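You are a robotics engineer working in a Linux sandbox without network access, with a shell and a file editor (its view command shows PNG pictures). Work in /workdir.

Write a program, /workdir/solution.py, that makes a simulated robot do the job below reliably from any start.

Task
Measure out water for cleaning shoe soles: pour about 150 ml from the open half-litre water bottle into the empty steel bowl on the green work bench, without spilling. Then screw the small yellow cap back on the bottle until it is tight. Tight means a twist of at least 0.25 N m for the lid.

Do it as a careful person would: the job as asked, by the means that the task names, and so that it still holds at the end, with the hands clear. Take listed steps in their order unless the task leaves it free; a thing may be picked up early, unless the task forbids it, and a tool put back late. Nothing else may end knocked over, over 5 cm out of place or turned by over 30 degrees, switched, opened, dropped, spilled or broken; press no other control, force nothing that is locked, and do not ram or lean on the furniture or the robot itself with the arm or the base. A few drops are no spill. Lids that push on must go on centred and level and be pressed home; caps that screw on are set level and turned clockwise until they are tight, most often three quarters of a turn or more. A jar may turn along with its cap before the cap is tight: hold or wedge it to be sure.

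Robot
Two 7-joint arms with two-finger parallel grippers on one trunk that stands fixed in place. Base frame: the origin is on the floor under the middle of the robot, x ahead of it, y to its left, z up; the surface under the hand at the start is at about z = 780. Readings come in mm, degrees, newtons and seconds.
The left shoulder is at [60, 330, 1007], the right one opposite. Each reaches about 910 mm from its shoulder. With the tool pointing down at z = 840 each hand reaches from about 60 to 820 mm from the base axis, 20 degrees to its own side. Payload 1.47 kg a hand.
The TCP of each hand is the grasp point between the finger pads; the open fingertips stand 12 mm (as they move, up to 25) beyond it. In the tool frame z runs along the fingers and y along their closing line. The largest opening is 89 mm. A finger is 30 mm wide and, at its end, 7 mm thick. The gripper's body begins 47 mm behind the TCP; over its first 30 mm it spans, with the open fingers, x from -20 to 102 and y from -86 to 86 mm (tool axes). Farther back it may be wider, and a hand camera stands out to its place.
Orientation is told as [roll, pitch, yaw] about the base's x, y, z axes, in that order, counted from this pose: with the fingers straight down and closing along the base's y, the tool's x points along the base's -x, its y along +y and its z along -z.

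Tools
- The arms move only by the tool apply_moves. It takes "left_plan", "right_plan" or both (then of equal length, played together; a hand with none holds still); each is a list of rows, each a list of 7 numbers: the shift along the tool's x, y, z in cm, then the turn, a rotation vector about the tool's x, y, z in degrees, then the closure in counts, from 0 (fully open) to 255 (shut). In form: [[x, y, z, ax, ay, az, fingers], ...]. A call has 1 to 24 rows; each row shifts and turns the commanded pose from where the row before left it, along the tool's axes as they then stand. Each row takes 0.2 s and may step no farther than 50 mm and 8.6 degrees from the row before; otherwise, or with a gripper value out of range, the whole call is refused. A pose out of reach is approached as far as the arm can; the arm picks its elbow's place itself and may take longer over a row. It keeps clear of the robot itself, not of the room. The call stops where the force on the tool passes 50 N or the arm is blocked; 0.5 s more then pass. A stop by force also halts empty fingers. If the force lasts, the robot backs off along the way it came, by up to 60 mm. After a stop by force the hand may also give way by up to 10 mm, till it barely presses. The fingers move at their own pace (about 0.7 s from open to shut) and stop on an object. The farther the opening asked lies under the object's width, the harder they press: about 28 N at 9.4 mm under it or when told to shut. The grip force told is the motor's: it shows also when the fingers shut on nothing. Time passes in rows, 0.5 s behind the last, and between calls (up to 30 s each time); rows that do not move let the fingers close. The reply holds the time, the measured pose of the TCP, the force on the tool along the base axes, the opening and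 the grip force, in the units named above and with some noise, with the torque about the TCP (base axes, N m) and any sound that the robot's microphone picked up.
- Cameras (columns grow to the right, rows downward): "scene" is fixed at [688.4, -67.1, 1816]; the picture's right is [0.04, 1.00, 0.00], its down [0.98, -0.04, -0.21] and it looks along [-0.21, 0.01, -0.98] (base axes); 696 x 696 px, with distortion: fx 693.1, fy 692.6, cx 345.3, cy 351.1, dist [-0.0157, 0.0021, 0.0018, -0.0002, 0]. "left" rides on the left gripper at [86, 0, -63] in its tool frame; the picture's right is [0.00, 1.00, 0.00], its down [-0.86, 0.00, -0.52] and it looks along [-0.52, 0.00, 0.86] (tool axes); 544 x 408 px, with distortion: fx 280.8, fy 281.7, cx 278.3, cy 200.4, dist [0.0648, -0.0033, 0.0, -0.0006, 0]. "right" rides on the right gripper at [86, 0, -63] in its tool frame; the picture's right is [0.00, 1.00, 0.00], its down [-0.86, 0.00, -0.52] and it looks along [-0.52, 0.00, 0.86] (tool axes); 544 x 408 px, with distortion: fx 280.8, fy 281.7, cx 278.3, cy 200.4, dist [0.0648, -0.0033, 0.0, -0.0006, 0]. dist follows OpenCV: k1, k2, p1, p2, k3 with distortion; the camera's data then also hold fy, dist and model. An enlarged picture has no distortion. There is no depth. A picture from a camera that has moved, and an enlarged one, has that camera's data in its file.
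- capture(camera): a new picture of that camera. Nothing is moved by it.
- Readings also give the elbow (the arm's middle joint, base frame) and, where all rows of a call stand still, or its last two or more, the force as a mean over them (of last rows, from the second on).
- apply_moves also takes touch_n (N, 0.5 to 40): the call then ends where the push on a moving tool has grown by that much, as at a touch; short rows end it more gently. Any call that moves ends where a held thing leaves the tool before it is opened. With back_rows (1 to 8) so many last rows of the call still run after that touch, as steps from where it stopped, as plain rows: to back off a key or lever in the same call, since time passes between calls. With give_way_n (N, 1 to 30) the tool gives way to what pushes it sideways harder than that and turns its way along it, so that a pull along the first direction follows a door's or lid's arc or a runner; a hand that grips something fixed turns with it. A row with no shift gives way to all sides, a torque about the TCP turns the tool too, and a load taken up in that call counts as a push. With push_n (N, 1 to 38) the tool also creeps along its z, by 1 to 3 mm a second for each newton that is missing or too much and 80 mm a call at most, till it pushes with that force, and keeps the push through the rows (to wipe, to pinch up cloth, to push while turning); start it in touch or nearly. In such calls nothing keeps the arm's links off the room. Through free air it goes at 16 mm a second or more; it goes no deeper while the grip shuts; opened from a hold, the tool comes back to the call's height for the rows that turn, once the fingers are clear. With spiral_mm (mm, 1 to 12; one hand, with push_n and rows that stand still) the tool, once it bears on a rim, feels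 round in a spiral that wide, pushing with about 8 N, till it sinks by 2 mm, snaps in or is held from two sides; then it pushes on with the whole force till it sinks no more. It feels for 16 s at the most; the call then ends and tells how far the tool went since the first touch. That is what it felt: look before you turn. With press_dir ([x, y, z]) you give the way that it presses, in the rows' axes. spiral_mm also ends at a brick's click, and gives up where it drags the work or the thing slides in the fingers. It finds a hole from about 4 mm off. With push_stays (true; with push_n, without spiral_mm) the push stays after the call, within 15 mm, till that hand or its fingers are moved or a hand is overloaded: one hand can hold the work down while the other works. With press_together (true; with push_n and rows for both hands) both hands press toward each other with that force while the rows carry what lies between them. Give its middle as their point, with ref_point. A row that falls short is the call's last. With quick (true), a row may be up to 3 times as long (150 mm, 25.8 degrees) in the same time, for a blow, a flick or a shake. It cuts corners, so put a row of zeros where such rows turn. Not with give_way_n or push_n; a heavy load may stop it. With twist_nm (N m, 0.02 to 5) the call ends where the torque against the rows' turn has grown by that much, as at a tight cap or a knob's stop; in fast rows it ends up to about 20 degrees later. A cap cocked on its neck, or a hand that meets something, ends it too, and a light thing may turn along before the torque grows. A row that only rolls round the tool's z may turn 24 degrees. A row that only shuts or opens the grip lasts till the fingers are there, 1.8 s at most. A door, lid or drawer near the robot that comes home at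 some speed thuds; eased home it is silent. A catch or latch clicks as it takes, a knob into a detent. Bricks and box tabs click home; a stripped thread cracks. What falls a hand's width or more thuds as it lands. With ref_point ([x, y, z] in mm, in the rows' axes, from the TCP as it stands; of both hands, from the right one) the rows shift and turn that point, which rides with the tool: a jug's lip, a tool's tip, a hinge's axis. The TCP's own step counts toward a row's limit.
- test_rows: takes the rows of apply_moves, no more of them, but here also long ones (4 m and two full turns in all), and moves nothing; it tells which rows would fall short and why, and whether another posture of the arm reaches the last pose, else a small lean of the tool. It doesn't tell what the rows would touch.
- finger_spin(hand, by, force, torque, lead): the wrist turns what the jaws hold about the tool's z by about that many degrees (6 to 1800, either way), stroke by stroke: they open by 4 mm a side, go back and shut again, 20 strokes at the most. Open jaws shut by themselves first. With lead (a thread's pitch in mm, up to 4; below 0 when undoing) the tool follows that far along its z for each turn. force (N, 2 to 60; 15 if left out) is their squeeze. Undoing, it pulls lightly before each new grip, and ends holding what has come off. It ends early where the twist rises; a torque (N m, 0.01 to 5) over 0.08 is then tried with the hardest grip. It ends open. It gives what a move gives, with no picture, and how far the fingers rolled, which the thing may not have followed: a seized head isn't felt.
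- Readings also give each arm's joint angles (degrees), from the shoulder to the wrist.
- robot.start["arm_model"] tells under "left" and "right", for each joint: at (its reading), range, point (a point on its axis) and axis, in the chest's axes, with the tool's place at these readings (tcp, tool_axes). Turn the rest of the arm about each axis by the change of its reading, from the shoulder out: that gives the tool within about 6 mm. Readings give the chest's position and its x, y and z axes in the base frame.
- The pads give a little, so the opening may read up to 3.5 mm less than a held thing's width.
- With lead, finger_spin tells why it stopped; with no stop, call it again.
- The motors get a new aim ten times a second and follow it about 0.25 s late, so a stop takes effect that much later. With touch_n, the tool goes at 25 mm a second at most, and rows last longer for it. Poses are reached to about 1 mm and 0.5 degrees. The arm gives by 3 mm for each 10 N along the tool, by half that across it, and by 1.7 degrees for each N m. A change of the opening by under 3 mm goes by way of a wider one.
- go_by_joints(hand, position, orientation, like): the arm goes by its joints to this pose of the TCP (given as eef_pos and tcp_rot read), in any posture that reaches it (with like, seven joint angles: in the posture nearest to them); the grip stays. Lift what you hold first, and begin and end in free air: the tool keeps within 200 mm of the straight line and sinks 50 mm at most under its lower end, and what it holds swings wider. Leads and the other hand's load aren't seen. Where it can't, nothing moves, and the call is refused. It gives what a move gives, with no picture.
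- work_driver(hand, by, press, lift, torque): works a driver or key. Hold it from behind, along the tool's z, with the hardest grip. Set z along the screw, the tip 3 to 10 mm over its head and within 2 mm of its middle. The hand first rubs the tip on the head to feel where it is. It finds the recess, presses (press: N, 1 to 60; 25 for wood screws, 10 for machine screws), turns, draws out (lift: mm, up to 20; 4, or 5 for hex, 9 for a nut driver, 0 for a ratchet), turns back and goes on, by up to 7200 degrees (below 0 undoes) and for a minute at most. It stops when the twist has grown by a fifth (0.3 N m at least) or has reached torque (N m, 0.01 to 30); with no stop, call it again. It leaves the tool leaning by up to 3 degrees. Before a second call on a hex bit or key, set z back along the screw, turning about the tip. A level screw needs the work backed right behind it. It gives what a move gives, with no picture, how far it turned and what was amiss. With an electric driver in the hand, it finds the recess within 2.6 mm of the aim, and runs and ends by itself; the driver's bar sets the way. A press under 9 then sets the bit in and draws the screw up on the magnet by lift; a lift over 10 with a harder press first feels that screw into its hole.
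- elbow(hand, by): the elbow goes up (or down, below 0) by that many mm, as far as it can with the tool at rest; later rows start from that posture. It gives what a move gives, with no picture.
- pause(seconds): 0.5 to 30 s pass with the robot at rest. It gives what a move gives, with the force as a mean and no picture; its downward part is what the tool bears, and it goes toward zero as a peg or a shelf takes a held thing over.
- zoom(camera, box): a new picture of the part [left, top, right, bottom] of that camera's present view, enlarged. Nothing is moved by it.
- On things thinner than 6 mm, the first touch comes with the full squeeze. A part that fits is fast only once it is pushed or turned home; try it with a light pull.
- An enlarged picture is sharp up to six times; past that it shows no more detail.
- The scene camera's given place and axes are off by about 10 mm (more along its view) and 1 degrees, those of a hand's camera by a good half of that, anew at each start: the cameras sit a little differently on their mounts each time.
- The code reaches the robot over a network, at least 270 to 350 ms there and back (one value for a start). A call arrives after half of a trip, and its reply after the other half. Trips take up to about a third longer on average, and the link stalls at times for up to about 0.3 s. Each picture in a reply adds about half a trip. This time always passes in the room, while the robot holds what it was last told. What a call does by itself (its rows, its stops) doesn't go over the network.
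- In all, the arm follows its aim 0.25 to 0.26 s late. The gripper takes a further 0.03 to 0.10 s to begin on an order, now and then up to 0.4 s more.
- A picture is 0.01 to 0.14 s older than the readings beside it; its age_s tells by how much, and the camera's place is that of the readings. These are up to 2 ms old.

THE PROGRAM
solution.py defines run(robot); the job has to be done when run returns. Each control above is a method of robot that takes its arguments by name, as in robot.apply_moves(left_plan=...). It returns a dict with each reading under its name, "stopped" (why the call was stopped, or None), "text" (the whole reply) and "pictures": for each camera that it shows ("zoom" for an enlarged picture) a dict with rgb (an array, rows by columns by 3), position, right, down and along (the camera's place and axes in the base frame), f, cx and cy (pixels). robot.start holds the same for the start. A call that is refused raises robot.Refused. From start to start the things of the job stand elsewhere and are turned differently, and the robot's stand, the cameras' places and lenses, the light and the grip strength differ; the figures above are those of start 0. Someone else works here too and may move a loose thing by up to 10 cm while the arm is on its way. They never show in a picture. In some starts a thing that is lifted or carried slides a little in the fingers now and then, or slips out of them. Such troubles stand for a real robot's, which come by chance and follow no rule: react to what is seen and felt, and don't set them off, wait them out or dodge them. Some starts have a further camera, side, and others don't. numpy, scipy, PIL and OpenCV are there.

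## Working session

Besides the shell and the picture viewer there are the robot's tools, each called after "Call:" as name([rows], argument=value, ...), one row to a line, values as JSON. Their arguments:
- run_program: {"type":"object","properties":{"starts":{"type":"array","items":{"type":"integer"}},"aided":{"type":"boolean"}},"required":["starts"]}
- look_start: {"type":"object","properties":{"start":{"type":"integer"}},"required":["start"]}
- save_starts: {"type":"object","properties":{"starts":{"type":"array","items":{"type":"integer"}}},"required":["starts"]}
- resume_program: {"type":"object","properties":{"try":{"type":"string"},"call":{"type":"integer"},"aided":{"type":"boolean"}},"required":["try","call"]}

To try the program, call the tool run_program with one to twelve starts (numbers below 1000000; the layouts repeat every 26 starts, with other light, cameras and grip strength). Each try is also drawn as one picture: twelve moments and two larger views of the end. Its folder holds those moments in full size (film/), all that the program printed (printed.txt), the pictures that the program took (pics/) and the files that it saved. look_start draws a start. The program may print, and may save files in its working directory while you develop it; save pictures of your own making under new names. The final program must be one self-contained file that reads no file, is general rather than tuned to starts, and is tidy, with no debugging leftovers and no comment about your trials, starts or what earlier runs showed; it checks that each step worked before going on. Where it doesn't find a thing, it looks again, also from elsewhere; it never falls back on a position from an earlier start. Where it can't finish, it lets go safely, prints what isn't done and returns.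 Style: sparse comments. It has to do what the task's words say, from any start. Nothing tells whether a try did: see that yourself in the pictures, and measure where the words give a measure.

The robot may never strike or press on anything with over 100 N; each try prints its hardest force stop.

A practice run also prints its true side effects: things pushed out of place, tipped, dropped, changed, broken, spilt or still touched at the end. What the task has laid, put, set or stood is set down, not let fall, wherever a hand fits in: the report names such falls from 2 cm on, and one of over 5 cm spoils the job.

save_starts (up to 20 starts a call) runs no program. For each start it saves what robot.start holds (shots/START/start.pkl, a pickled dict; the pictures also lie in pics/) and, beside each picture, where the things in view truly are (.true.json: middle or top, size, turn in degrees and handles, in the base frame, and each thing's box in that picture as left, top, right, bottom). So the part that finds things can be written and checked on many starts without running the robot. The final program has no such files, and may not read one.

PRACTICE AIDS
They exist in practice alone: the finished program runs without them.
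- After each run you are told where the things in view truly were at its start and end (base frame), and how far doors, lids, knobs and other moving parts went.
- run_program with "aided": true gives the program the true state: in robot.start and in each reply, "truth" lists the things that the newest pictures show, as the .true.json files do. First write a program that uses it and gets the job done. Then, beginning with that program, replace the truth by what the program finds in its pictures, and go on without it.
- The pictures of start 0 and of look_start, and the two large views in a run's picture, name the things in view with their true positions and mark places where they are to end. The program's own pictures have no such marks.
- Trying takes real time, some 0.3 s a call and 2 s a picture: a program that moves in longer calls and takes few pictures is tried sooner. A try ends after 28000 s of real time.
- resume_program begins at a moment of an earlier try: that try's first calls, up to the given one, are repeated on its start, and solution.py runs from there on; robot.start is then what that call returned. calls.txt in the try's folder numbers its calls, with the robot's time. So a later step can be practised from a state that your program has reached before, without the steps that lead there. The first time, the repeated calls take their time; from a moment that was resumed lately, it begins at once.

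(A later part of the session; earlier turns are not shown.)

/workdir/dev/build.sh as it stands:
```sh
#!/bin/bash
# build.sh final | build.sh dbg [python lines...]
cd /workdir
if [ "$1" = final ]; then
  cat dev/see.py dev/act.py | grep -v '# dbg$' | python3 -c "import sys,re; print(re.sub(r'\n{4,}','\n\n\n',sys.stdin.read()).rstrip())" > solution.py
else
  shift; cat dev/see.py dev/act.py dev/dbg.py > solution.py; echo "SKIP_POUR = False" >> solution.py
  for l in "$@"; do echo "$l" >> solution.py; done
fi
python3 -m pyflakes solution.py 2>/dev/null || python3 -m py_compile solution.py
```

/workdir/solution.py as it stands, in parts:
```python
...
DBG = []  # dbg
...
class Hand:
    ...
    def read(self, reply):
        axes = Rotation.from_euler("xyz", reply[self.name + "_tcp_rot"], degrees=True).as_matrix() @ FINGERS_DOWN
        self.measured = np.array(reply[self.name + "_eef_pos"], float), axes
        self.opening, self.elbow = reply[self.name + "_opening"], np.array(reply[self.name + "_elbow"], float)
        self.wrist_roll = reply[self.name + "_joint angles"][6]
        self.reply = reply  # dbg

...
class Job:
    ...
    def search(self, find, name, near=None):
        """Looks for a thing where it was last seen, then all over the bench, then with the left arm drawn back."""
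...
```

```bash
cd /workdir && cat dev/see.py
```

```text
"""Pours 150 ml from the water bottle into the steel bowl, by weight, and screws the cap back on.

The left hand carries, tips and steadies the bottle; the right one watches the bench and works the cap.
"""
import re
from contextlib import suppress

import cv2
import numpy as np
from scipy.spatial.transform import Rotation

# Lengths in mm, angles in degrees, forces in N; heights of things are counted from their foot.
BENCH = 780.0
BOTTLE_R, BOTTLE_H, LABEL, COLLAR = 32.6, 213.0, (62.7, 110.5), 199.0
SQUEEZE = 0.94  # of the bottle between the fingers
BOWL_R, BOWL_H = 86.0, 66.0
CAP_R, CAP_H = 16.0, 13.0
CAP_PROFILE = np.array([[15.5, 0], [16, 1.5], [16, 9.5], [14.65, 12.7]]).T  # radii, heights
UPTURNED_PROFILE = np.array([[15, 0], [16.8, 3], [16.8, 13]]).T
SEATED, SCREWED = 6.4, 3.0  # how far the cap drops over the lip, and how far the thread then draws it
CLUTTER_H = 40.0
BENCH_TINT = np.array([0.915, 1.0, 0.815])

LENS_AT = np.array([86.3, 0.0, -63.1])
LENS_AXES = np.array([[0, 1, 0], [-0.8563, 0, -0.5165], [-0.5165, 0, 0.8563]]).T
UP = np.array([0.0, 0.0, 1.0])

CELL = 4.0
GRID = np.stack(np.meshgrid(np.arange(150, 1200, CELL), np.arange(-600, 800, CELL), indexing="ij"), -1)


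def turn(vector):
    return Rotation.from_rotvec(vector, degrees=True).as_matrix()


def norm(v):
    return np.linalg.norm(v, axis=-1)


def ramp(x, low, high):
    return np.clip((x - low) / (high - low), 0, 1)


def at_height(xy, height):
    xy = np.asarray(xy, float)[..., :2]
    return np.concatenate([xy, np.full(xy.shape[:-1] + (1,), BENCH + height)], -1)


def circle(radius, angles):
    a = np.radians(angles)
    return radius * np.stack([np.cos(a), np.sin(a), 0 * a], -1)


def azimuth(v):
    return np.degrees(np.arctan2(v[..., 1], v[..., 0]))


def sample(image, uv):
    """Bilinear lookup; NaN outside the picture."""
    flat = np.asarray(uv, np.float32).reshape(-1, 2)
    padded = np.resize(flat, (len(flat) // 1000 + 1, 1000, 2))
    out = cv2.remap(image, padded, None, cv2.INTER_LINEAR, borderValue=(np.nan,) * 4)
    return out.reshape((-1,) + image.shape[2:])[:len(flat)].reshape(np.shape(uv)[:-1] + image.shape[2:])


class Mount:
    """What a hand camera's own data leave out: its true seat on the hand and its colour cast."""

    def __init__(self):
        self.offset, self.shift, self.tilt, self.gain = np.zeros(3), np.zeros(3), np.zeros(3), np.ones(3)


class View:
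    """A hand camera's picture with its geometry."""

    def __init__(self, picture, mount, opening):
        self.picture, self.opening = picture, opening
        u, _, vt = np.linalg.svd(np.array([picture["right"], picture["down"], picture["along"]], float).T)
        self.tool = u @ vt @ LENS_AXES.T
        self.tcp = np.array(picture["position"]) - self.tool @ LENS_AT - mount.offset
        self.eye = self.tcp + self.tool @ (LENS_AT + LENS_AXES @ mount.shift)
        self.axes = u @ vt @ turn(mount.tilt)
        self.focal = np.array([picture["f"], picture.get("fy", picture["f"])])
        self.centre = np.array([picture["cx"], picture["cy"]])
        self.dist = picture.get("dist", np.zeros(5))
        self.rgb = (picture["rgb"] * mount.gain).astype(np.float32)
        self.clear = np.ones(self.rgb.shape[:2], np.float32)
        self.hide_fingers()
        on_bench = self.rgb[..., 1][self.bench_tinted()]
        if len(on_bench) > 5000:
            self.rgb *= np.clip(92 / np.median(on_bench), 0.7, 1.3)

    def lens(self, q):
        xy = np.clip(q[..., :2] / np.maximum(q[..., 2:], 1e-3), -9, 9)
        r2 = np.minimum((xy ** 2).sum(-1, keepdims=True), 3)
        k1, k2, p1, p2, k3 = self.dist
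        gain = 1 + r2 * (k1 + r2 * (k2 + r2 * k3)) + 2 * (p2 * xy[..., :1] + p1 * xy[..., 1:])
        return (xy * gain + r2 * [p2, p1]) * self.focal + self.centre

    def project(self, points):
        return self.lens((points - self.eye) @ self.axes)

    def hide(self, corners):
        """Leaves out what a convex body with these corners covers."""
        uv = np.clip(self.project(corners), -9000, 9000).astype(np.int32)
        cv2.fillConvexPoly(self.clear, cv2.convexHull(uv), np.nan)

    def hide_fingers(self):
        tip = 15 + 13 * ramp(self.opening, 89, 50)
        for side in (-1, 1):
            corners = [[x, side * (self.opening / 2 + y), z] for x in (-17, 17)
                       for y, z in ((-2, tip), (11, tip), (-2, -50), (40, -50))]
            self.hide(self.tcp + np.array(corners) @ self.tool.T)

    def hide_bar(self, a, b, radius):
        rim = circle(radius, np.arange(0, 360, 20))[:, :2] @ np.linalg.svd((b - a)[None])[2][1:]
        self.hide(np.r_[a + rim, b + rim])

    def chroma(self):
        r, g, b = np.moveaxis(np.log(cv2.GaussianBlur(self.rgb, (0, 0), 0.7) + 10), -1, 0)
        return r - g, g - b, g

    def yellow(self):
        warm, lack_blue, _ = self.chroma()
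        return ramp(lack_blue, 0.35, 0.8) * ramp(warm, -0.15, 0) * ramp(warm, 0.42, 0.27)

    def green(self):
        warm, lack_blue, _ = self.chroma()
        return ramp(warm, -0.25, -0.45) * ramp(lack_blue, 0.15, 0.35)

    def pale(self):
        warm, lack_blue, light = self.chroma()
        return ramp(light, 4.7, 4.95) * ramp(lack_blue, 0.2, 0.1) * ramp(abs(warm), 0.2, 0.1)

    def bench_tinted(self):
        warm, lack_blue, light = self.chroma()
        return (warm < -0.02) & (warm > -0.35) & (lack_blue > 0.1) & (lack_blue < 0.5) & (light < 5.0)

    def stain_tinted(self):
        warm, lack_blue, light = self.chroma()
        return (abs(warm - 0.15) < 0.25) & (lack_blue > 0.12) & (abs(light - 4.55) < 0.27)

    def plan(self, image, height):
        """The image laid on the level plane at this height over the bench."""
        return sample(image.astype(np.float32) * self.clear, self.project(at_height(GRID, height)))


def normals(uv, inside):
    t = np.gradient(uv, axis=0)
    n = np.stack([t[:, 1], -t[:, 0]], -1)
    n /= norm(n)[:, None] + 1e-9
    return n * np.sign(((uv - inside) * n).sum(-1, keepdims=True))


def curves(project, parts):
    """Pixels and outward normals of curves, each given with a point on its inner side."""
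    uv = [project(points) for points, _ in parts]
    return np.concatenate(uv), np.concatenate([normals(u, project(p[1])) for u, p in zip(uv, parts)])


def step_across(image, blur):
    """Gives a function for how much the image rises along normals."""
    image = cv2.GaussianBlur(image.astype(np.float32), (0, 0), blur).reshape(image.shape)
    return lambda uv, n: sample(image, uv + blur * n) - sample(image, uv - blur * n)


def fit_outline(outline, edges, start, spread, reaches, floor):
    """Moves outline(x) -> (pixels, normals) onto edges; returns x and the share of the seen outline found."""
    start, spread = np.array(start, float), np.array(spread, float)
    x = start.copy()
    for reach in reaches:
        uv, n = outline(x)
        t = np.arange(-reach - 1, reach + 1.01, 0.5)
        strength = edges(uv[:, None] + t[:, None] * n[:, None], n[:, None])
        seen = np.isfinite(strength).all(1)
        strength = np.nan_to_num(strength)
        best = (strength * np.exp(-0.5 * (t / (1.5 * reach)) ** 2))[:, 1:-1].argmax(1) + 1
        a, b, c = (strength[np.arange(len(uv)), best + i] for i in (-1, 0, 1))
        gap = t[best] + 0.25 * np.clip((a - c) / np.minimum(a - 2 * b + c, -1e-9), -1, 1)
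        trust = (seen & (b > floor)) * np.minimum(b / (3 * floor), 1)
        slope = np.stack([((outline(x + d)[0] - uv) * n).sum(1) / 0.1 for d in 0.1 * np.eye(len(x))], 1)
        step = np.zeros(len(x))
        for scale in (reach, reach / 2, reach / 4, reach / 4):
            weighted = slope.T * trust / (1 + ((gap - slope @ step) / max(scale, 0.4)) ** 2) ** 2
            step = np.linalg.solve(weighted @ slope + np.diag(spread ** -2), weighted @ gap + (start - x) / spread ** 2)
        x = x + step
    found = (trust > 0) & (abs(gap - slope @ step) < 0.6 * reach)
    return x, found.sum() / max(seen.sum(), 0.4 * len(seen))


def calibrate(pictures, places, opening):
    """The camera's mount, from where it shows the open, empty fingers and how it shows the bench."""
    mount = Mount()
    views = [View(picture, mount, opening) for picture in pictures]
    parts = []
    for side in (-1, 1):
        for a, b, n in (([-14.9, 0.7, 8], [-14.9, 0.7, -24], 14), ([-11, 0.7, 11.3], [11, 0.7, 11.3], 8),
                        ([13.7, 2.7, 12.3], [13.7, 6.2, 12.3], 5), ([13.7, 9.3, 9], [13.7, 9.3, -1], 6),
                        ([13.7, 10.2, -9], [13.7, 10.2, -22], 8)):
            edge = (np.r_[np.linspace(a, b, n), [[0, 3.7, -5]]] + [0, opening / 2, 0]) * [1, side, 1]
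            edge = (edge - LENS_AT) @ LENS_AXES
            parts.append((edge[:-1], edge[-1]))
    light = np.dstack([np.log(view.rgb.mean(2) + 12) for view in views[:4]])

    def outline(x):
        return curves(lambda q: views[0].lens((q - x[:3]) @ turn(x[3:])), parts)

    def edges(blur):
        rise = step_across(light, blur)
        return lambda uv, n: np.tanh(rise(uv, n) / 0.5).mean(-1)

    steps = np.arange(-18, 18.1, 1.5)
    shifts = np.stack(np.meshgrid(steps, steps, steps), -1).reshape(-1, 3)
    shifted = views[0].lens(np.concatenate([part[0] for part in parts]) - shifts[:, None])
    score = np.nan_to_num(edges(2.5)(shifted, outline(np.zeros(6))[1]), nan=0.1).mean(1)
    x, share = fit_outline(outline, edges(1.0), np.r_[shifts[score.argmax()], 0, 0, 0],
                           (5, 5, 5, 0.1, 0.1, 0.15), (6, 4, 3, 2, 2), 0.05)
    mount.shift, mount.tilt = x[:3], x[3:]
    mount.offset = np.median([view.tcp - place for view, place in zip(views, places)], 0)

    colours = np.concatenate([sample(v.rgb, v.project(at_height(GRID[::3, ::3], 0))).reshape(-1, 3) for v in views])
    tint = colours / (colours[:, 1:2] + 1)
    greenish = (tint[:, 0] < 1.03) & (tint[:, 2] < 0.9) & (tint[:, 2] > 0.6) & (colours[:, 1] < 150)
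    if greenish.any():
        mount.gain = BENCH_TINT * 92 / np.median(colours[greenish], 0)
    return mount, share


def ring_mean(plan, inner, outer):
    """Mean of a plan between two radii round each cell; NaN where most of that is unseen."""
    steps = np.arange(-(outer // CELL), outer // CELL + 1) * CELL
    radius = np.hypot(*np.meshgrid(steps, steps))
    kernel = ((radius >= inner) & (radius <= outer)).astype(np.float32)
    total, count = (cv2.filter2D(a.astype(np.float32), -1, kernel / kernel.sum(), borderType=cv2.BORDER_CONSTANT)
                    for a in (np.nan_to_num(plan), np.isfinite(plan)))
    return np.where(count > 0.3, total / np.maximum(count, 0.1), np.nan)


def mean_seen(plans):
    count = np.isfinite(plans).sum(0)
    return np.where(count > 0, np.nansum(plans, 0) / np.maximum(count, 1), np.nan)


def peaks(score, floor, where, count=3):
    score = np.nan_to_num(score) * where
    for _ in range(count):
        cell = np.unravel_index(score.argmax(), score.shape)
        if score[cell] < floor:
            return
        yield GRID[cell].copy()
        score = score * (norm(GRID - GRID[cell]) > 40)


def cheapest(cost):
    return GRID[np.unravel_index(cost.argmin(), cost.shape)].copy()


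def fit_model(view, model, edges, foot, axis, shifts, spread, size, tilts=(0,), likeness=None):
    """Tries the model at these shifts and tilts (about the fingers' closing line), then fits its outline.

    size is the finest detail, in mm, that the model has right. Gives foot, axis and the share of the outline found.
    """
    blur = max(1.0, size * view.focal[0] / norm(foot - view.eye))
    hinge, rough = view.tool[:, 1], edges(view, 1.5 * blur)

    def placed(x):
        tilt = turn(hinge * x[3] * any(tilts))
        return view.tcp + tilt @ (foot - view.tcp) + x[:3], tilt @ axis

    best = -np.inf, None
    for tilt in tilts:
        pose = placed(np.array([0, 0, 0, tilt]))
        parts = model(view, *pose)
        uv = view.project(np.concatenate([part[0] for part in parts]) + shifts[:, None])
        score = np.tanh(4 * np.nan_to_num(rough(uv, curves(view.project, parts)[1]))).mean(1)
        if likeness:
            score += likeness(pose[0] + shifts, pose[1])
        if score.max() > best[0]:
            best = score.max(), np.r_[shifts[score.argmax()], tilt]
    x, share = fit_outline(lambda x: curves(view.project, model(view, *placed(x))), edges(view, blur),
                           best[1], (*spread, 3), blur * np.array([4, 3, 2.5]), 0.06)
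    DBG.append(round(float(share), 2))  # dbg
    return *placed(x), share


def patch(u, v, reach, step):
    steps = np.arange(-reach, reach + step / 2, step)
    return (steps[:, None, None] * u + steps[:, None] * v).reshape(-1, 3)


def locate(views, model, edges, guess, reach=36, enough=0.7):
    """Where an upright thing stands, near a guess: the mean over the views that show it, or None."""
    foot, places, weights = at_height(guess, 0), [], []
    for view in views:
        if np.isfinite(sample(view.clear, curves(view.project, model(view, foot, UP))[0])).mean() > 0.3:
            place, _, share = fit_model(view, model, edges, foot, UP, patch(*np.eye(3)[:2], reach, reach / 24),
                                        (10, 10, 0.2), 0.5 if model is bottle_curves else 0.25)
            if share > enough:
                places.append(place[:2])
                weights.append(norm(place - view.eye) ** -2)
    return np.average(places, 0, weights) if places else None


def any_edges(view, blur):
    rise = step_across(view.rgb * view.clear[..., None] / 200, blur)
    return lambda uv, n: norm(rise(uv, n))


def label_edges(view, blur):
    """Any edge at the flanks of a bottle upright in the picture, but only a green one across it."""
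    flank, across = any_edges(view, blur), step_across(0.6 * view.chroma()[0], blur)
    return lambda uv, n: np.where(abs(n[..., 0]) > 0.9, flank(uv, n), across(uv, n))


def pale_edges(view, blur):
    return step_across(-view.rgb[..., 2] * view.clear / 150, blur)


def yellow_edges(view, blur):
    red, green, blue = np.moveaxis(view.rgb, -1, 0)
    return step_across((blue - (red + green) / 2) / (green + 60) * view.clear, blur)


def facing(view, point, axis):
    """Axes at a point of a round thing: toward the camera, across, and along its own axis."""
    toward = view.eye - point
    if norm(np.cross(toward, axis)) < 0.12 * norm(toward):
        toward = view.axes[:, 1]
    toward = toward - axis * (toward @ axis)
    toward /= norm(toward)
    return np.array([toward, np.cross(axis, toward), axis])


def bowl_curves(view, foot, axis):
    middle = foot + BOWL_H * axis
    return [(middle + circle(BOWL_R, np.arange(0, 360, 6)) @ facing(view, foot, axis), middle)]


def bottle_curves(view, foot, axis, squeeze=1.0):
    """The bottle's two flanks, the ends of its label and the near side of its foot."""
    frame = facing(view, foot, axis)
    half = np.degrees(np.arccos(BOTTLE_R / max((view.eye - foot) @ frame[0], 40)))
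    front = np.linspace(-55, 55, 14)
    parts = [(circle(BOTTLE_R, front) + height * UP, circle(BOTTLE_R, 0) + 85 * UP) for height in LABEL]
    parts.append((circle(BOTTLE_R - 2.7, front) + 2 * UP, circle(BOTTLE_R, 0) + 30 * UP))
    ribs = np.array([9, 12, 15, 18, 27.5, 29.5, 38.5, 40.5, 49.5, 51.5])
    for side in (-half, half):
        for radius, heights in ((BOTTLE_R - 0.6, ribs), (BOTTLE_R, np.linspace(LABEL[0] + 2, LABEL[1] - 2, 12))):
            parts.append((circle(radius, side) + heights[:, None] * UP, 60 * UP))
    frame[1] *= squeeze
    return [(foot + points @ frame, foot + inside @ frame) for points, inside in parts]


def gripped_bottle_curves(view, foot, axis):
    return bottle_curves(view, foot, axis, (view.opening + 1) / (2 * BOTTLE_R))


def cap_curves(view, foot, axis, profile=CAP_PROFILE):
    """The near and the far arc of the cap's outline."""
    frame, arcs = facing(view, foot, axis), []
    toward, _, above = frame @ (view.eye - foot)
    for arc in (np.linspace(-80, 80, 22), np.linspace(100, 260, 22)):
        outward = circle(1, arc)
        radius, height = profile[:, np.argmax(profile[0] - outward[:, :1] * profile[1] * toward / above, 1)]
        arcs.append((foot + (radius[:, None] * outward + height[:, None] * UP) @ frame, foot + axis * CAP_H / 2))
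    return arcs


def upturned_cap_curves(view, foot, axis):
    return cap_curves(view, foot, axis, UPTURNED_PROFILE)


def collar_curves(view, foot, axis):
    """Both edges of the near half of the yellow collar on the bottle's neck."""
    frame = facing(view, foot, axis)
    outer, inner = np.linspace(-95, 95, 30), np.linspace(-60, 60, 14)
    return [(foot + (circle(15.5, outer) + (COLLAR - 1) * UP) @ frame, foot + COLLAR * axis),
            (foot + (circle(14.3, inner) + (COLLAR + 3) * UP) @ frame, foot + COLLAR * axis + 90 * frame[0])]


def collar_rim_curves(view, foot, axis):
    return collar_curves(view, foot, axis)[:1]


def cap_top_curves(view, foot, axis):
    """The far arc of the top of a cap that is screwed down on the bottle."""
    return cap_curves(view, foot + (BOTTLE_H - SEATED - SCREWED) * axis, axis)[1:]


class Label:
    """The print on the bottle as seen just before gripping; it tells later how far the bottle has slid."""

    def __init__(self, view, foot):
        angles, heights = np.meshgrid(np.arange(-48, 49, 8.0), np.arange(LABEL[0] - 4, LABEL[1] + 2, 3.0))
        points = circle(BOTTLE_R, angles) + heights[..., None] * UP
        ink = sample(self.ink_in(view), view.project(foot + points @ facing(view, foot, UP)))
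        shown = np.isfinite(ink[..., 0])
        self.points, self.ink = points[shown] * [1, SQUEEZE, 1], ink[shown]

    @staticmethod
    def ink_in(view):
        warm, _, light = view.chroma()
        green, fine, coarse = (cv2.GaussianBlur(image, (0, 0), blur)
                               for image, blur in ((ramp(warm, -0.12, -0.4), 5), (light, 5), (light, 15)))
        return np.dstack([green, 0.7 * (fine - coarse)])

    def likeness(self, view):
        """Gives a function for how well the print agrees with the view, for feet and an axis."""
        ink = self.ink_in(view)

        def score(feet, axis):
            seen = sample(ink, view.project(feet[:, None] + self.points @ facing(view, feet.mean(0), axis)))
            return -12 * np.nan_to_num((seen - self.ink) ** 2, nan=0.02).mean((1, 2))
        return score


def first_found(places):
    return next((place for place in places if place is not None), None)


def find_bowl(views, where):
    plan = mean_seen([view.plan(view.pale(), BOWL_H) for view in views])
    score = ring_mean(plan, 0, BOWL_R - 6) - ring_mean(plan, BOWL_R + 6, BOWL_R + 26)
    return first_found(locate(views, bowl_curves, pale_edges, xy) for xy in peaks(score, 0.3, where))


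def find_bottle(views, where):
    body = [np.maximum(view.pale(), view.green()) for view in views]
    inside = mean_seen([view.plan(image, height) for view, image in zip(views, body) for height in (10, 40, 70, 100)])
    around = np.fmin.reduce([view.plan(image, 0) for view, image in zip(views, body)])
    collar = mean_seen([view.plan(cv2.dilate(view.yellow(), np.ones((7, 7))), COLLAR) for view in views])
    score = ring_mean(inside, 0, BOTTLE_R - 5) - ring_mean(around, BOTTLE_R + 6, BOTTLE_R + 20)
    score *= 0.6 + 0.4 * np.nan_to_num(collar, nan=0.5)
    return first_found(locate(views, bottle_curves, any_edges, xy) for xy in peaks(score, 0.3, where))


def yellow_spots(views, where):
    scores = []
    for view in views:
        plan, bench = view.plan(view.yellow(), CAP_H / 2), view.plan(view.bench_tinted(), 0)
        score = ring_mean(plan, 0, CAP_R - 3) - 1.5 * ring_mean(plan, CAP_R + 10, CAP_R + 22)
        scores.append(score * ramp(ring_mean(bench, CAP_R + 10, CAP_R + 50), 0.2, 0.5))
    return peaks(np.fmax.reduce(scores), 0.35, where)


def find_cap(views, where):
    return first_found(locate(views, model, yellow_edges, xy, 12, 0.6)
                       for xy in yellow_spots(views, where) for model in (cap_curves, upturned_cap_curves))


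def find_cap_on_side(views, where):
    """The middle of a yellow spot of about the cap's size, whatever its outline."""
    plan = np.nan_to_num(mean_seen([view.plan(view.yellow(), CAP_R) for view in views]))
    for xy in yellow_spots(views, where):
        near = norm(GRID - xy) < 2.5 * CAP_R
        if plan[near].any():
            return np.average(GRID[near], 0, plan[near])


def shows_hollow(view, cap):
    """Whether the cap lies upside down: then its inside is darker than its rim."""
    def light(radii):
        rings = [circle(radius, np.arange(0, 360, 10)) for radius in radii]
        return sample(view.rgb[..., 1], view.project(at_height(cap, CAP_H) + rings))
    return np.percentile(light((3, 6, 9)), 25) < 0.8 * np.median(light((12, 13, 14, 15)).max(0))


def grown(plan, radius):
    size = 2 * round(radius / CELL) + 1
    return cv2.dilate(plan.astype(np.uint8), cv2.getStructuringElement(cv2.MORPH_ELLIPSE, (size, size)))


def look_up(plan, xy):
    cell = np.clip(np.rint((np.asarray(xy)[..., :2] - GRID[0, 0]) / CELL).astype(int), 0, np.array(plan.shape) - 1)
    return plan[cell[..., 0], cell[..., 1]]


class Bench:
    """Where the bench top is, and where on it other things stand."""

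    def __init__(self):
        self.green = np.zeros(GRID.shape[:2], bool)
        self.clutter = np.zeros(GRID.shape[:2], bool)
        self.margin = np.zeros(GRID.shape[:2])

    def see_top(self, views):
        green = np.fmax.reduce([view.plan(view.bench_tinted(), 0) for view in views])
        self.green |= cv2.medianBlur((green > 0.5).astype(np.uint8), 5) > 0
        _, labels, stats, _ = cv2.connectedComponentsWithStats(self.green.astype(np.uint8))
        if len(stats) > 1:
            cells = cv2.findNonZero((labels == 1 + stats[1:, cv2.CC_STAT_AREA].argmax()).astype(np.uint8))
            top = cv2.fillConvexPoly(np.zeros(labels.shape, np.uint8), cv2.convexHull(cells), 1)
            self.margin = CELL * cv2.distanceTransform(top, cv2.DIST_L2, 5)

    def see_clutter(self, views):
        green = np.fmax.reduce([view.plan(view.bench_tinted(), 0) for view in views])
        stain = np.fmin.reduce([view.plan(view.stain_tinted(), 0) for view in views])
        self.clutter = cv2.medianBlur(((green < 0.5) & (stain < 0.5) & (self.margin > 30)).astype(np.uint8), 5) > 0


DBG = []  # dbg
```

```bash
cd /workdir && ls runs | tail -15; cut -c1-220 runs/029_start77777/printed.txt | sed -n 1,140p
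```

```text
027_start77
028_start78
028_start79
028_start81
028_start84
029_start1040
029_start123456
029_start2003
029_start250004
029_start31416
029_start400009
029_start50021
029_start654321
029_start77777
029_start999983
The cap is screwed down tight.
```

```bash
cd /workdir && grep -n "off" runs/029_start123456/printed.txt runs/029_start250004/printed.txt | cut -c1-330
```

```text
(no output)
```

```bash
cd /workdir && cut -c1-200 runs/029_start77777/dbg.txt | sed -n 1,120p; grep -n "off" runs/029_start123456/dbg.txt runs/029_start250004/dbg.txt | cut -c1-330
```

```text
6 mount [-3.6 -2.   1.8] [ 1.  -0.2 -0.2] 0.86 
8 mount [-5.4 -2.6 -5.2] [-0.9  0.2  0.6] 0.87 
8 survey [ 9.2 -1.7] [6.1 2.5] [ 775.4 -232.4] [0.9, 0.86, 0.83, 0.84, 0.9, 0.8, 0.78, 0.71, 1.0, 0.73, 1.0, 1.0]
20 close_in 200 [ 7.8 -3.3] [0.65]
22 close_in 110 [-0.4 -1.2] [0.82]
24 close_in 55 [-0.8 -0.6] [0.74]
27 close_in 2 [ 0.5 -1.4] [0.7]
31 stance [711.7  96.  890. ] 91.91 1.91 3.09 3.09 
31 carry [809.5 -51.4 877. ] [711.7  96. ] 13.0 [0. 0.] 
32 see_bottle True [-1.  -0.1 -0.4  0.6] [-0.8 -0.6 -0.2] 0.5 0 [0.84]
37 see_bottle True [ -0.5   0.2 -14.8   2. ] [ 0.2 -1.2  0.3] 2.25 0 [0.58]
41 see_bottle True [ -3.5   0.4 -15.    2.6] [-2.2 -0.2  0.8] 2.44 0 [0.77]
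46 see_bottle True [ -4.4   0.5 -19.1   4.9] [-3.   0.4  0.3] 2.26 0 [0.81]
49 see_bottle True [ -4.4   0.5 -19.1   4.9] [-2.8  0.3  0.4] 2.28 0 [0.81]
52 see_bottle True [ -4.5  -0.2 -19.9   3.2] [-2.2 -1.2 -0.2] 1.83 2 [0.75]
57 bowl [-0.3  0.1] [6.1 2.5] [0.89]
62 see_bottle True [ -4.5  -0.2 -20.    2.9] [-2.2 -1.5 -0.4] 0.0 1 [0.8]
62 bowl [-0.  -0.1] [6.1 2.5] [0.91]
62 carry [711.8  96.5 889.1] [722.  68.] 13.0 [0. 0.] 
67 see_bottle True [ -4.5  -0.2 -20.    3. ] [-3.  -0.3 -0.4] 0.0 0 [0.78]
70 see_bottle True [ -4.4   0.7 -19.    5.2] [-2.9 -0.2  0.5] 2.28 0 [0.77]
77 set_down 1.45 [-2.3  1.1] 
80 close_in 4 [ 0.2 -0.6] [0.64]
83 stance [736.   94.5 890. ] 101.91 11.91 6.91 3.09 
83 carry [719.2  68.4 877. ] [736.   94.5] 13.0 [0. 0.] 
86 see_bottle True [  0.4   0.2 -14.2   0.3] [-2.8 -0.2 -1.1] 0.51 0 [0.81]
89 see_bottle True [  0.4   0.2 -14.1   0.6] [-3.4 -0.7  0. ] 0.62 0 [0.79]
93 see_bottle True [  0.5  -0.  -14.1   0.5] [-2.5 -0.7 -0.2] 0.0 1 [0.84]
93 bowl [ 0. -0.] [6.1 2.5] [1.0]
97 see_bottle False [  1.7  -0.2 -30.6   0. ] [-1.8 -1.5 -0.3] 0.0 1 [0.79]
100 see_bottle False [  1.7  -0.2 -30.6   0. ] [-2.1 -1.5  0. ] 0.0 1 [0.8]
103 see_bottle False [  1.6  -0.2 -30.5   0.2] [-2.4 -2.1  0.5] 0.0 1 [0.84]
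103 bowl [ 0.  -0.2] [6.1 2.5] [1.0]
103 carry [735.6  94.9 890. ] [738.  68.] 13.0 [0. 0.] 
111 set_down -0.32 [-1.9 -1.8] 
114 close_in 4 [ 0.7 -0.9] [0.67]
120 see_bottle True [ -1.3  -0.9 -15.6   0.1] [-2.8 -1.3 -0.3] 0.0 0 [0.76]
123 see_bottle True [ -1.4  -0.9 -15.6   0.7] [-2.8 -1.8 -1. ] 0.72 0 [0.77]
127 see_bottle True [ -1.2  -1.  -15.6   0.8] [-2.8 -1.2 -0.3] 0.0 0 [0.8]
130 see_bottle True [ -1.8  -0.6 -16.    0.1] [-3.5 -0.2 -1.1] 0.41 0 [0.76]
138 set_down -1.08 [-2.4 -0.1] 
141 close_in 4 [ 0.5 -1.7] [0.61]
144 stance [736.   94.5 890. ] 101.91 11.91 6.91 3.09 
144 carry [741.5  67.3 877. ] [736.   94.5] 13.0 [0. 0.] 
146 see_bottle True [-4.4 -0.5 -0.5  1.4] [-4.7  0.1 -0.5] 1.22 1 [0.79]
150 see_bottle True [-4.  -0.5 -0.6  1.1] [-4.  -0.3 -1.1] 0.0 2 [0.9]
150 bowl [-0.2 -0.2] [6.1 2.5] [1.0]
154 see_bottle True [-1.8  0.7  0.4  1.7] [-2.5  0.2  0.2] 0.64 1 [0.78]
154 bowl [-0.1 -0.2] [6.1 2.5] [1.0]
161 see_bottle True [-2.9 -0.6 -0.6  0.2] [-2.6 -2.1  0.5] 59.98 60 [0.78]
161 bowl [-0.  -0.2] [6.1 2.5] [1.0]
170 see_bottle True [-2.5  0.5  0.5  2. ] [-3.1 -0.4  0.3] 2.16 0 [0.67]
175 carry [735.3  93.6 890.8] [738.  68.] 13.0 [0. 0.] [0.95]
178 see_bottle True [-4.2 -0.6 -0.5  1.2] [-4.7 -0.4 -0.9] 0.44 2 [0.88]
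181 see_bottle True [-4.4 -0.5 -0.5  1.4] [-4.7  0.6 -0.9] 0.0 2 [0.83]
188 set_down -0.2 [-4.7  0.5] 
190 close_in 4 [ 0.5 -1. ] [0.56]
206 cap 110 8.1 18 [0.2 0.2] False ([770.0, -230.0, 786.0], [780.0, 793.0], -90.0, 0) [0.91]
209 cap 35 8.1 18 [1.2 0.1] False ([770.0, -230.0, 786.0], [780.0, 793.0], -90.0, 0) [0.75]
211 cap 0 8.1 18 [ 0.5 -0.1] False ([770.0, -230.0, 786.0], [780.0, 793.0], -90.0, 0) [0.91]
221 carry [739.5  68.  877. ] [ 694. -212.] 13.0 [0. 0.] 
223 see_bottle True [-4.2 -1.  -0.7  1.6] [-4.7  0.1 -0.5] 1.53 0 [0.81]
231 see_bottle True [-5.7 -1.  -3.8  5.7] [-5.7  1.1  0.3] 4.35 2 [0.64]
240 see_bottle True [-6.4 -1.2 -6.5  7.6] [-5.1  1.1  0.2] 2.04 0 [0.73]
246 set_down 0.93 [-4.3  1.7] 
249 close_in 4 [-0.3 -1.4] [0.63]
254 see_cap True [-0.2  0.2  0.8  0. ] [ 0.8 -0.4  0.3] [0.84]
254 neck [ 0.2 -0.3] [0. 0.] [0.82]
256 see_cap True [-0.2  0.3  0.8  0. ] [ 0.5  0.4 -0.4] [0.8]
256 neck [ 0.5 -0.2] [-0.5 -0.1] [0.89]
260 seat True -0.67 ([693.0, -214.0, 999.0], [993.0, 1006.0], -88.0, 0) 
267 off right [-1.4  3.  -6.3] {'stopped': 'stopped in row 2 (right hand): it sank and bears again, or is held from two sides; the commanded pose is now t', 'the right tool went since the first touc':
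267 spiral 5.62 ([692.0, -211.0, 993.0], [986.0, 1000.0], -88.0, 1) ([693.0, -212.0, 887.0], [780.0, 993.0], -136.0, 0) {'stopped': 'stopped in row 2 (right hand): it sank and bears again, or is held 
296 off right [-1.1 -0.4 -2.3] {'stopped': 'the twist at the wrist rose to the torque asked for', 'fingers rolled': 265.0, 'strokes': 4} 
296 spin 265.0 0.4 ([693.0, -212.0, 990.0], [984.0, 997.0], 6.0, 0) ([693.0, -212.0, 887.0], [780.0, 993.0], -136.0, 0) 
311 off right [ 0.3 -0.6 -0.1] {'stopped': 'the twist at the wrist rose to the torque asked for', 'fingers rolled': 1.0, 'strokes': 2} 
311 spin 1.0 0.4 ([693.0, -212.0, 990.0], [984.0, 997.0], 3.0, 0) ([693.0, -212.0, 887.0], [780.0, 993.0], -136.0, 0) 
311 gap 0.56 ([693.0, -212.0, 990.0], [984.0, 997.0], 3.0, 0) [0.73, 0.95]
runs/029_start123456/dbg.txt:27:124 off right [-0.7 -0.9 -0.2] {'stopped': 'stopped in row 14 (right hand): the held thing left the tool; the commanded pose is now the measured one', 'heard': 'thud'} 
runs/029_start123456/dbg.txt:32:187 off right [-3.3 -0.7  0.5] {} 
runs/029_start123456/dbg.txt:35:208 off right [-8.5 -0.8  0.3] {} 
runs/029_start123456/dbg.txt:36:209 off right [-6.3 -0.2 13.5] {'right hand out of reach, approached as f': 'row 1 (row 1: the arm is stretched; short by 5.0 mm and 0.0 degrees)'} 
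runs/029_start123456/dbg.txt:57:341 off right [ 0.2 -0.2 -2.6] {'stopped': 'the twist at the wrist rose to the torque asked for', 'fingers rolled': 266.0, 'strokes': 4} 
runs/029_start123456/dbg.txt:59:355 off right [ 0.4 -0.   0.3] {'stopped': 'the twist at the wrist rose to the torque asked for', 'fingers rolled': 2.0, 'strokes': 2} 
runs/029_start250004/dbg.txt:37:204 off right [ 0.   1.  -1.7] {'stopped': 'the twist at the wrist rose to the torque asked for', 'fingers rolled': 266.0, 'strokes': 4} 
runs/029_start250004/dbg.txt:39:219 off right [-0.6  1.8 -0.4] {'stopped': 'the twist at the wrist rose to the torque asked for', 'fingers rolled': 2.0, 'strokes': 2} 
runs/029_start250004/dbg.txt:42:221 off right [ -0.4   0.2 -13.4] {'right hand out of reach, approached as f': 'row 4 (row 4: the arm is stretched; short by 6.0 mm and 0.0 degrees)'} 
```

```bash
cd /workdir && dev/build.sh final && python3 - <<'E'
import ast,re,collections
src=open('solution.py').read()
t=ast.parse(src)
names=[]
for n in ast.walk(t):
    if isinstance(n,(ast.FunctionDef,ast.ClassDef)): names.append(n.name)
for n in t.body:
    if isinstance(n,ast.Assign):
        for x in ast.walk(n.targets[0]):
            if isinstance(x,ast.Name): names.append(x.id)
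for n in ast.walk(t):
    if isinstance(n,ast.Attribute) and isinstance(n.ctx,ast.Store): names.append(n.attr)
for nm in sorted(set(names)):
    c=len(re.findall(r'\b'+nm+r'\b',src))
    if c<2: print('unused',nm,c)
loads={n.attr for n in ast.walk(t) if isinstance(n,ast.Attribute) and isinstance(n.ctx,ast.Load)}
print({n.attr for n in ast.walk(t) if isinstance(n,ast.Attribute) and isinstance(n.ctx,ast.Store)}-loads)
print(len(src.splitlines()), max(map(len,src.splitlines())))
print([l for l in src.splitlines() if '#' in l])
print([l.strip() for l in src.splitlines() if re.search(r'dbg|DBG|note\(|truth|open\(|SKIP',l)])
E
diff dev/solution_027.py solution.py
```

```text
set()
1446 120
['# Lengths in mm, angles in degrees, forces in N; heights of things are counted from their foot.', 'SQUEEZE = 0.94  # of the bottle between the fingers', 'CAP_PROFILE = np.array([[15.5, 0], [16, 1.5], [16, 9.5], [14.65, 12.7]]).T  # radii, heights', 'SEATED, SCREWED = 6.4, 3.0  # how far the cap drops over the lip, and how far the thread then draws it', 'FLOW_WEIGHT, FLOW_TILT, ML_PER_DEGREE = 4.14, 78.3, 20.5  # a bottle of this weight begins to pour at this tilt', '    # Looking', '    # Room on the bench', '    # The bottle', '    # Pouring', '    # Taking the cap', '    # Capping', '    # The whole job']
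[]
924c924,925
<             hand.try_go(place - circle(90, azimuth(axes[:, 2])) + 125 * UP, mm=25)
---
>             for back, up in ((14, 50), (90, 125)):
>                 hand.try_go(place - circle(back, azimuth(axes[:, 2])) + up * UP, mm=25)
```

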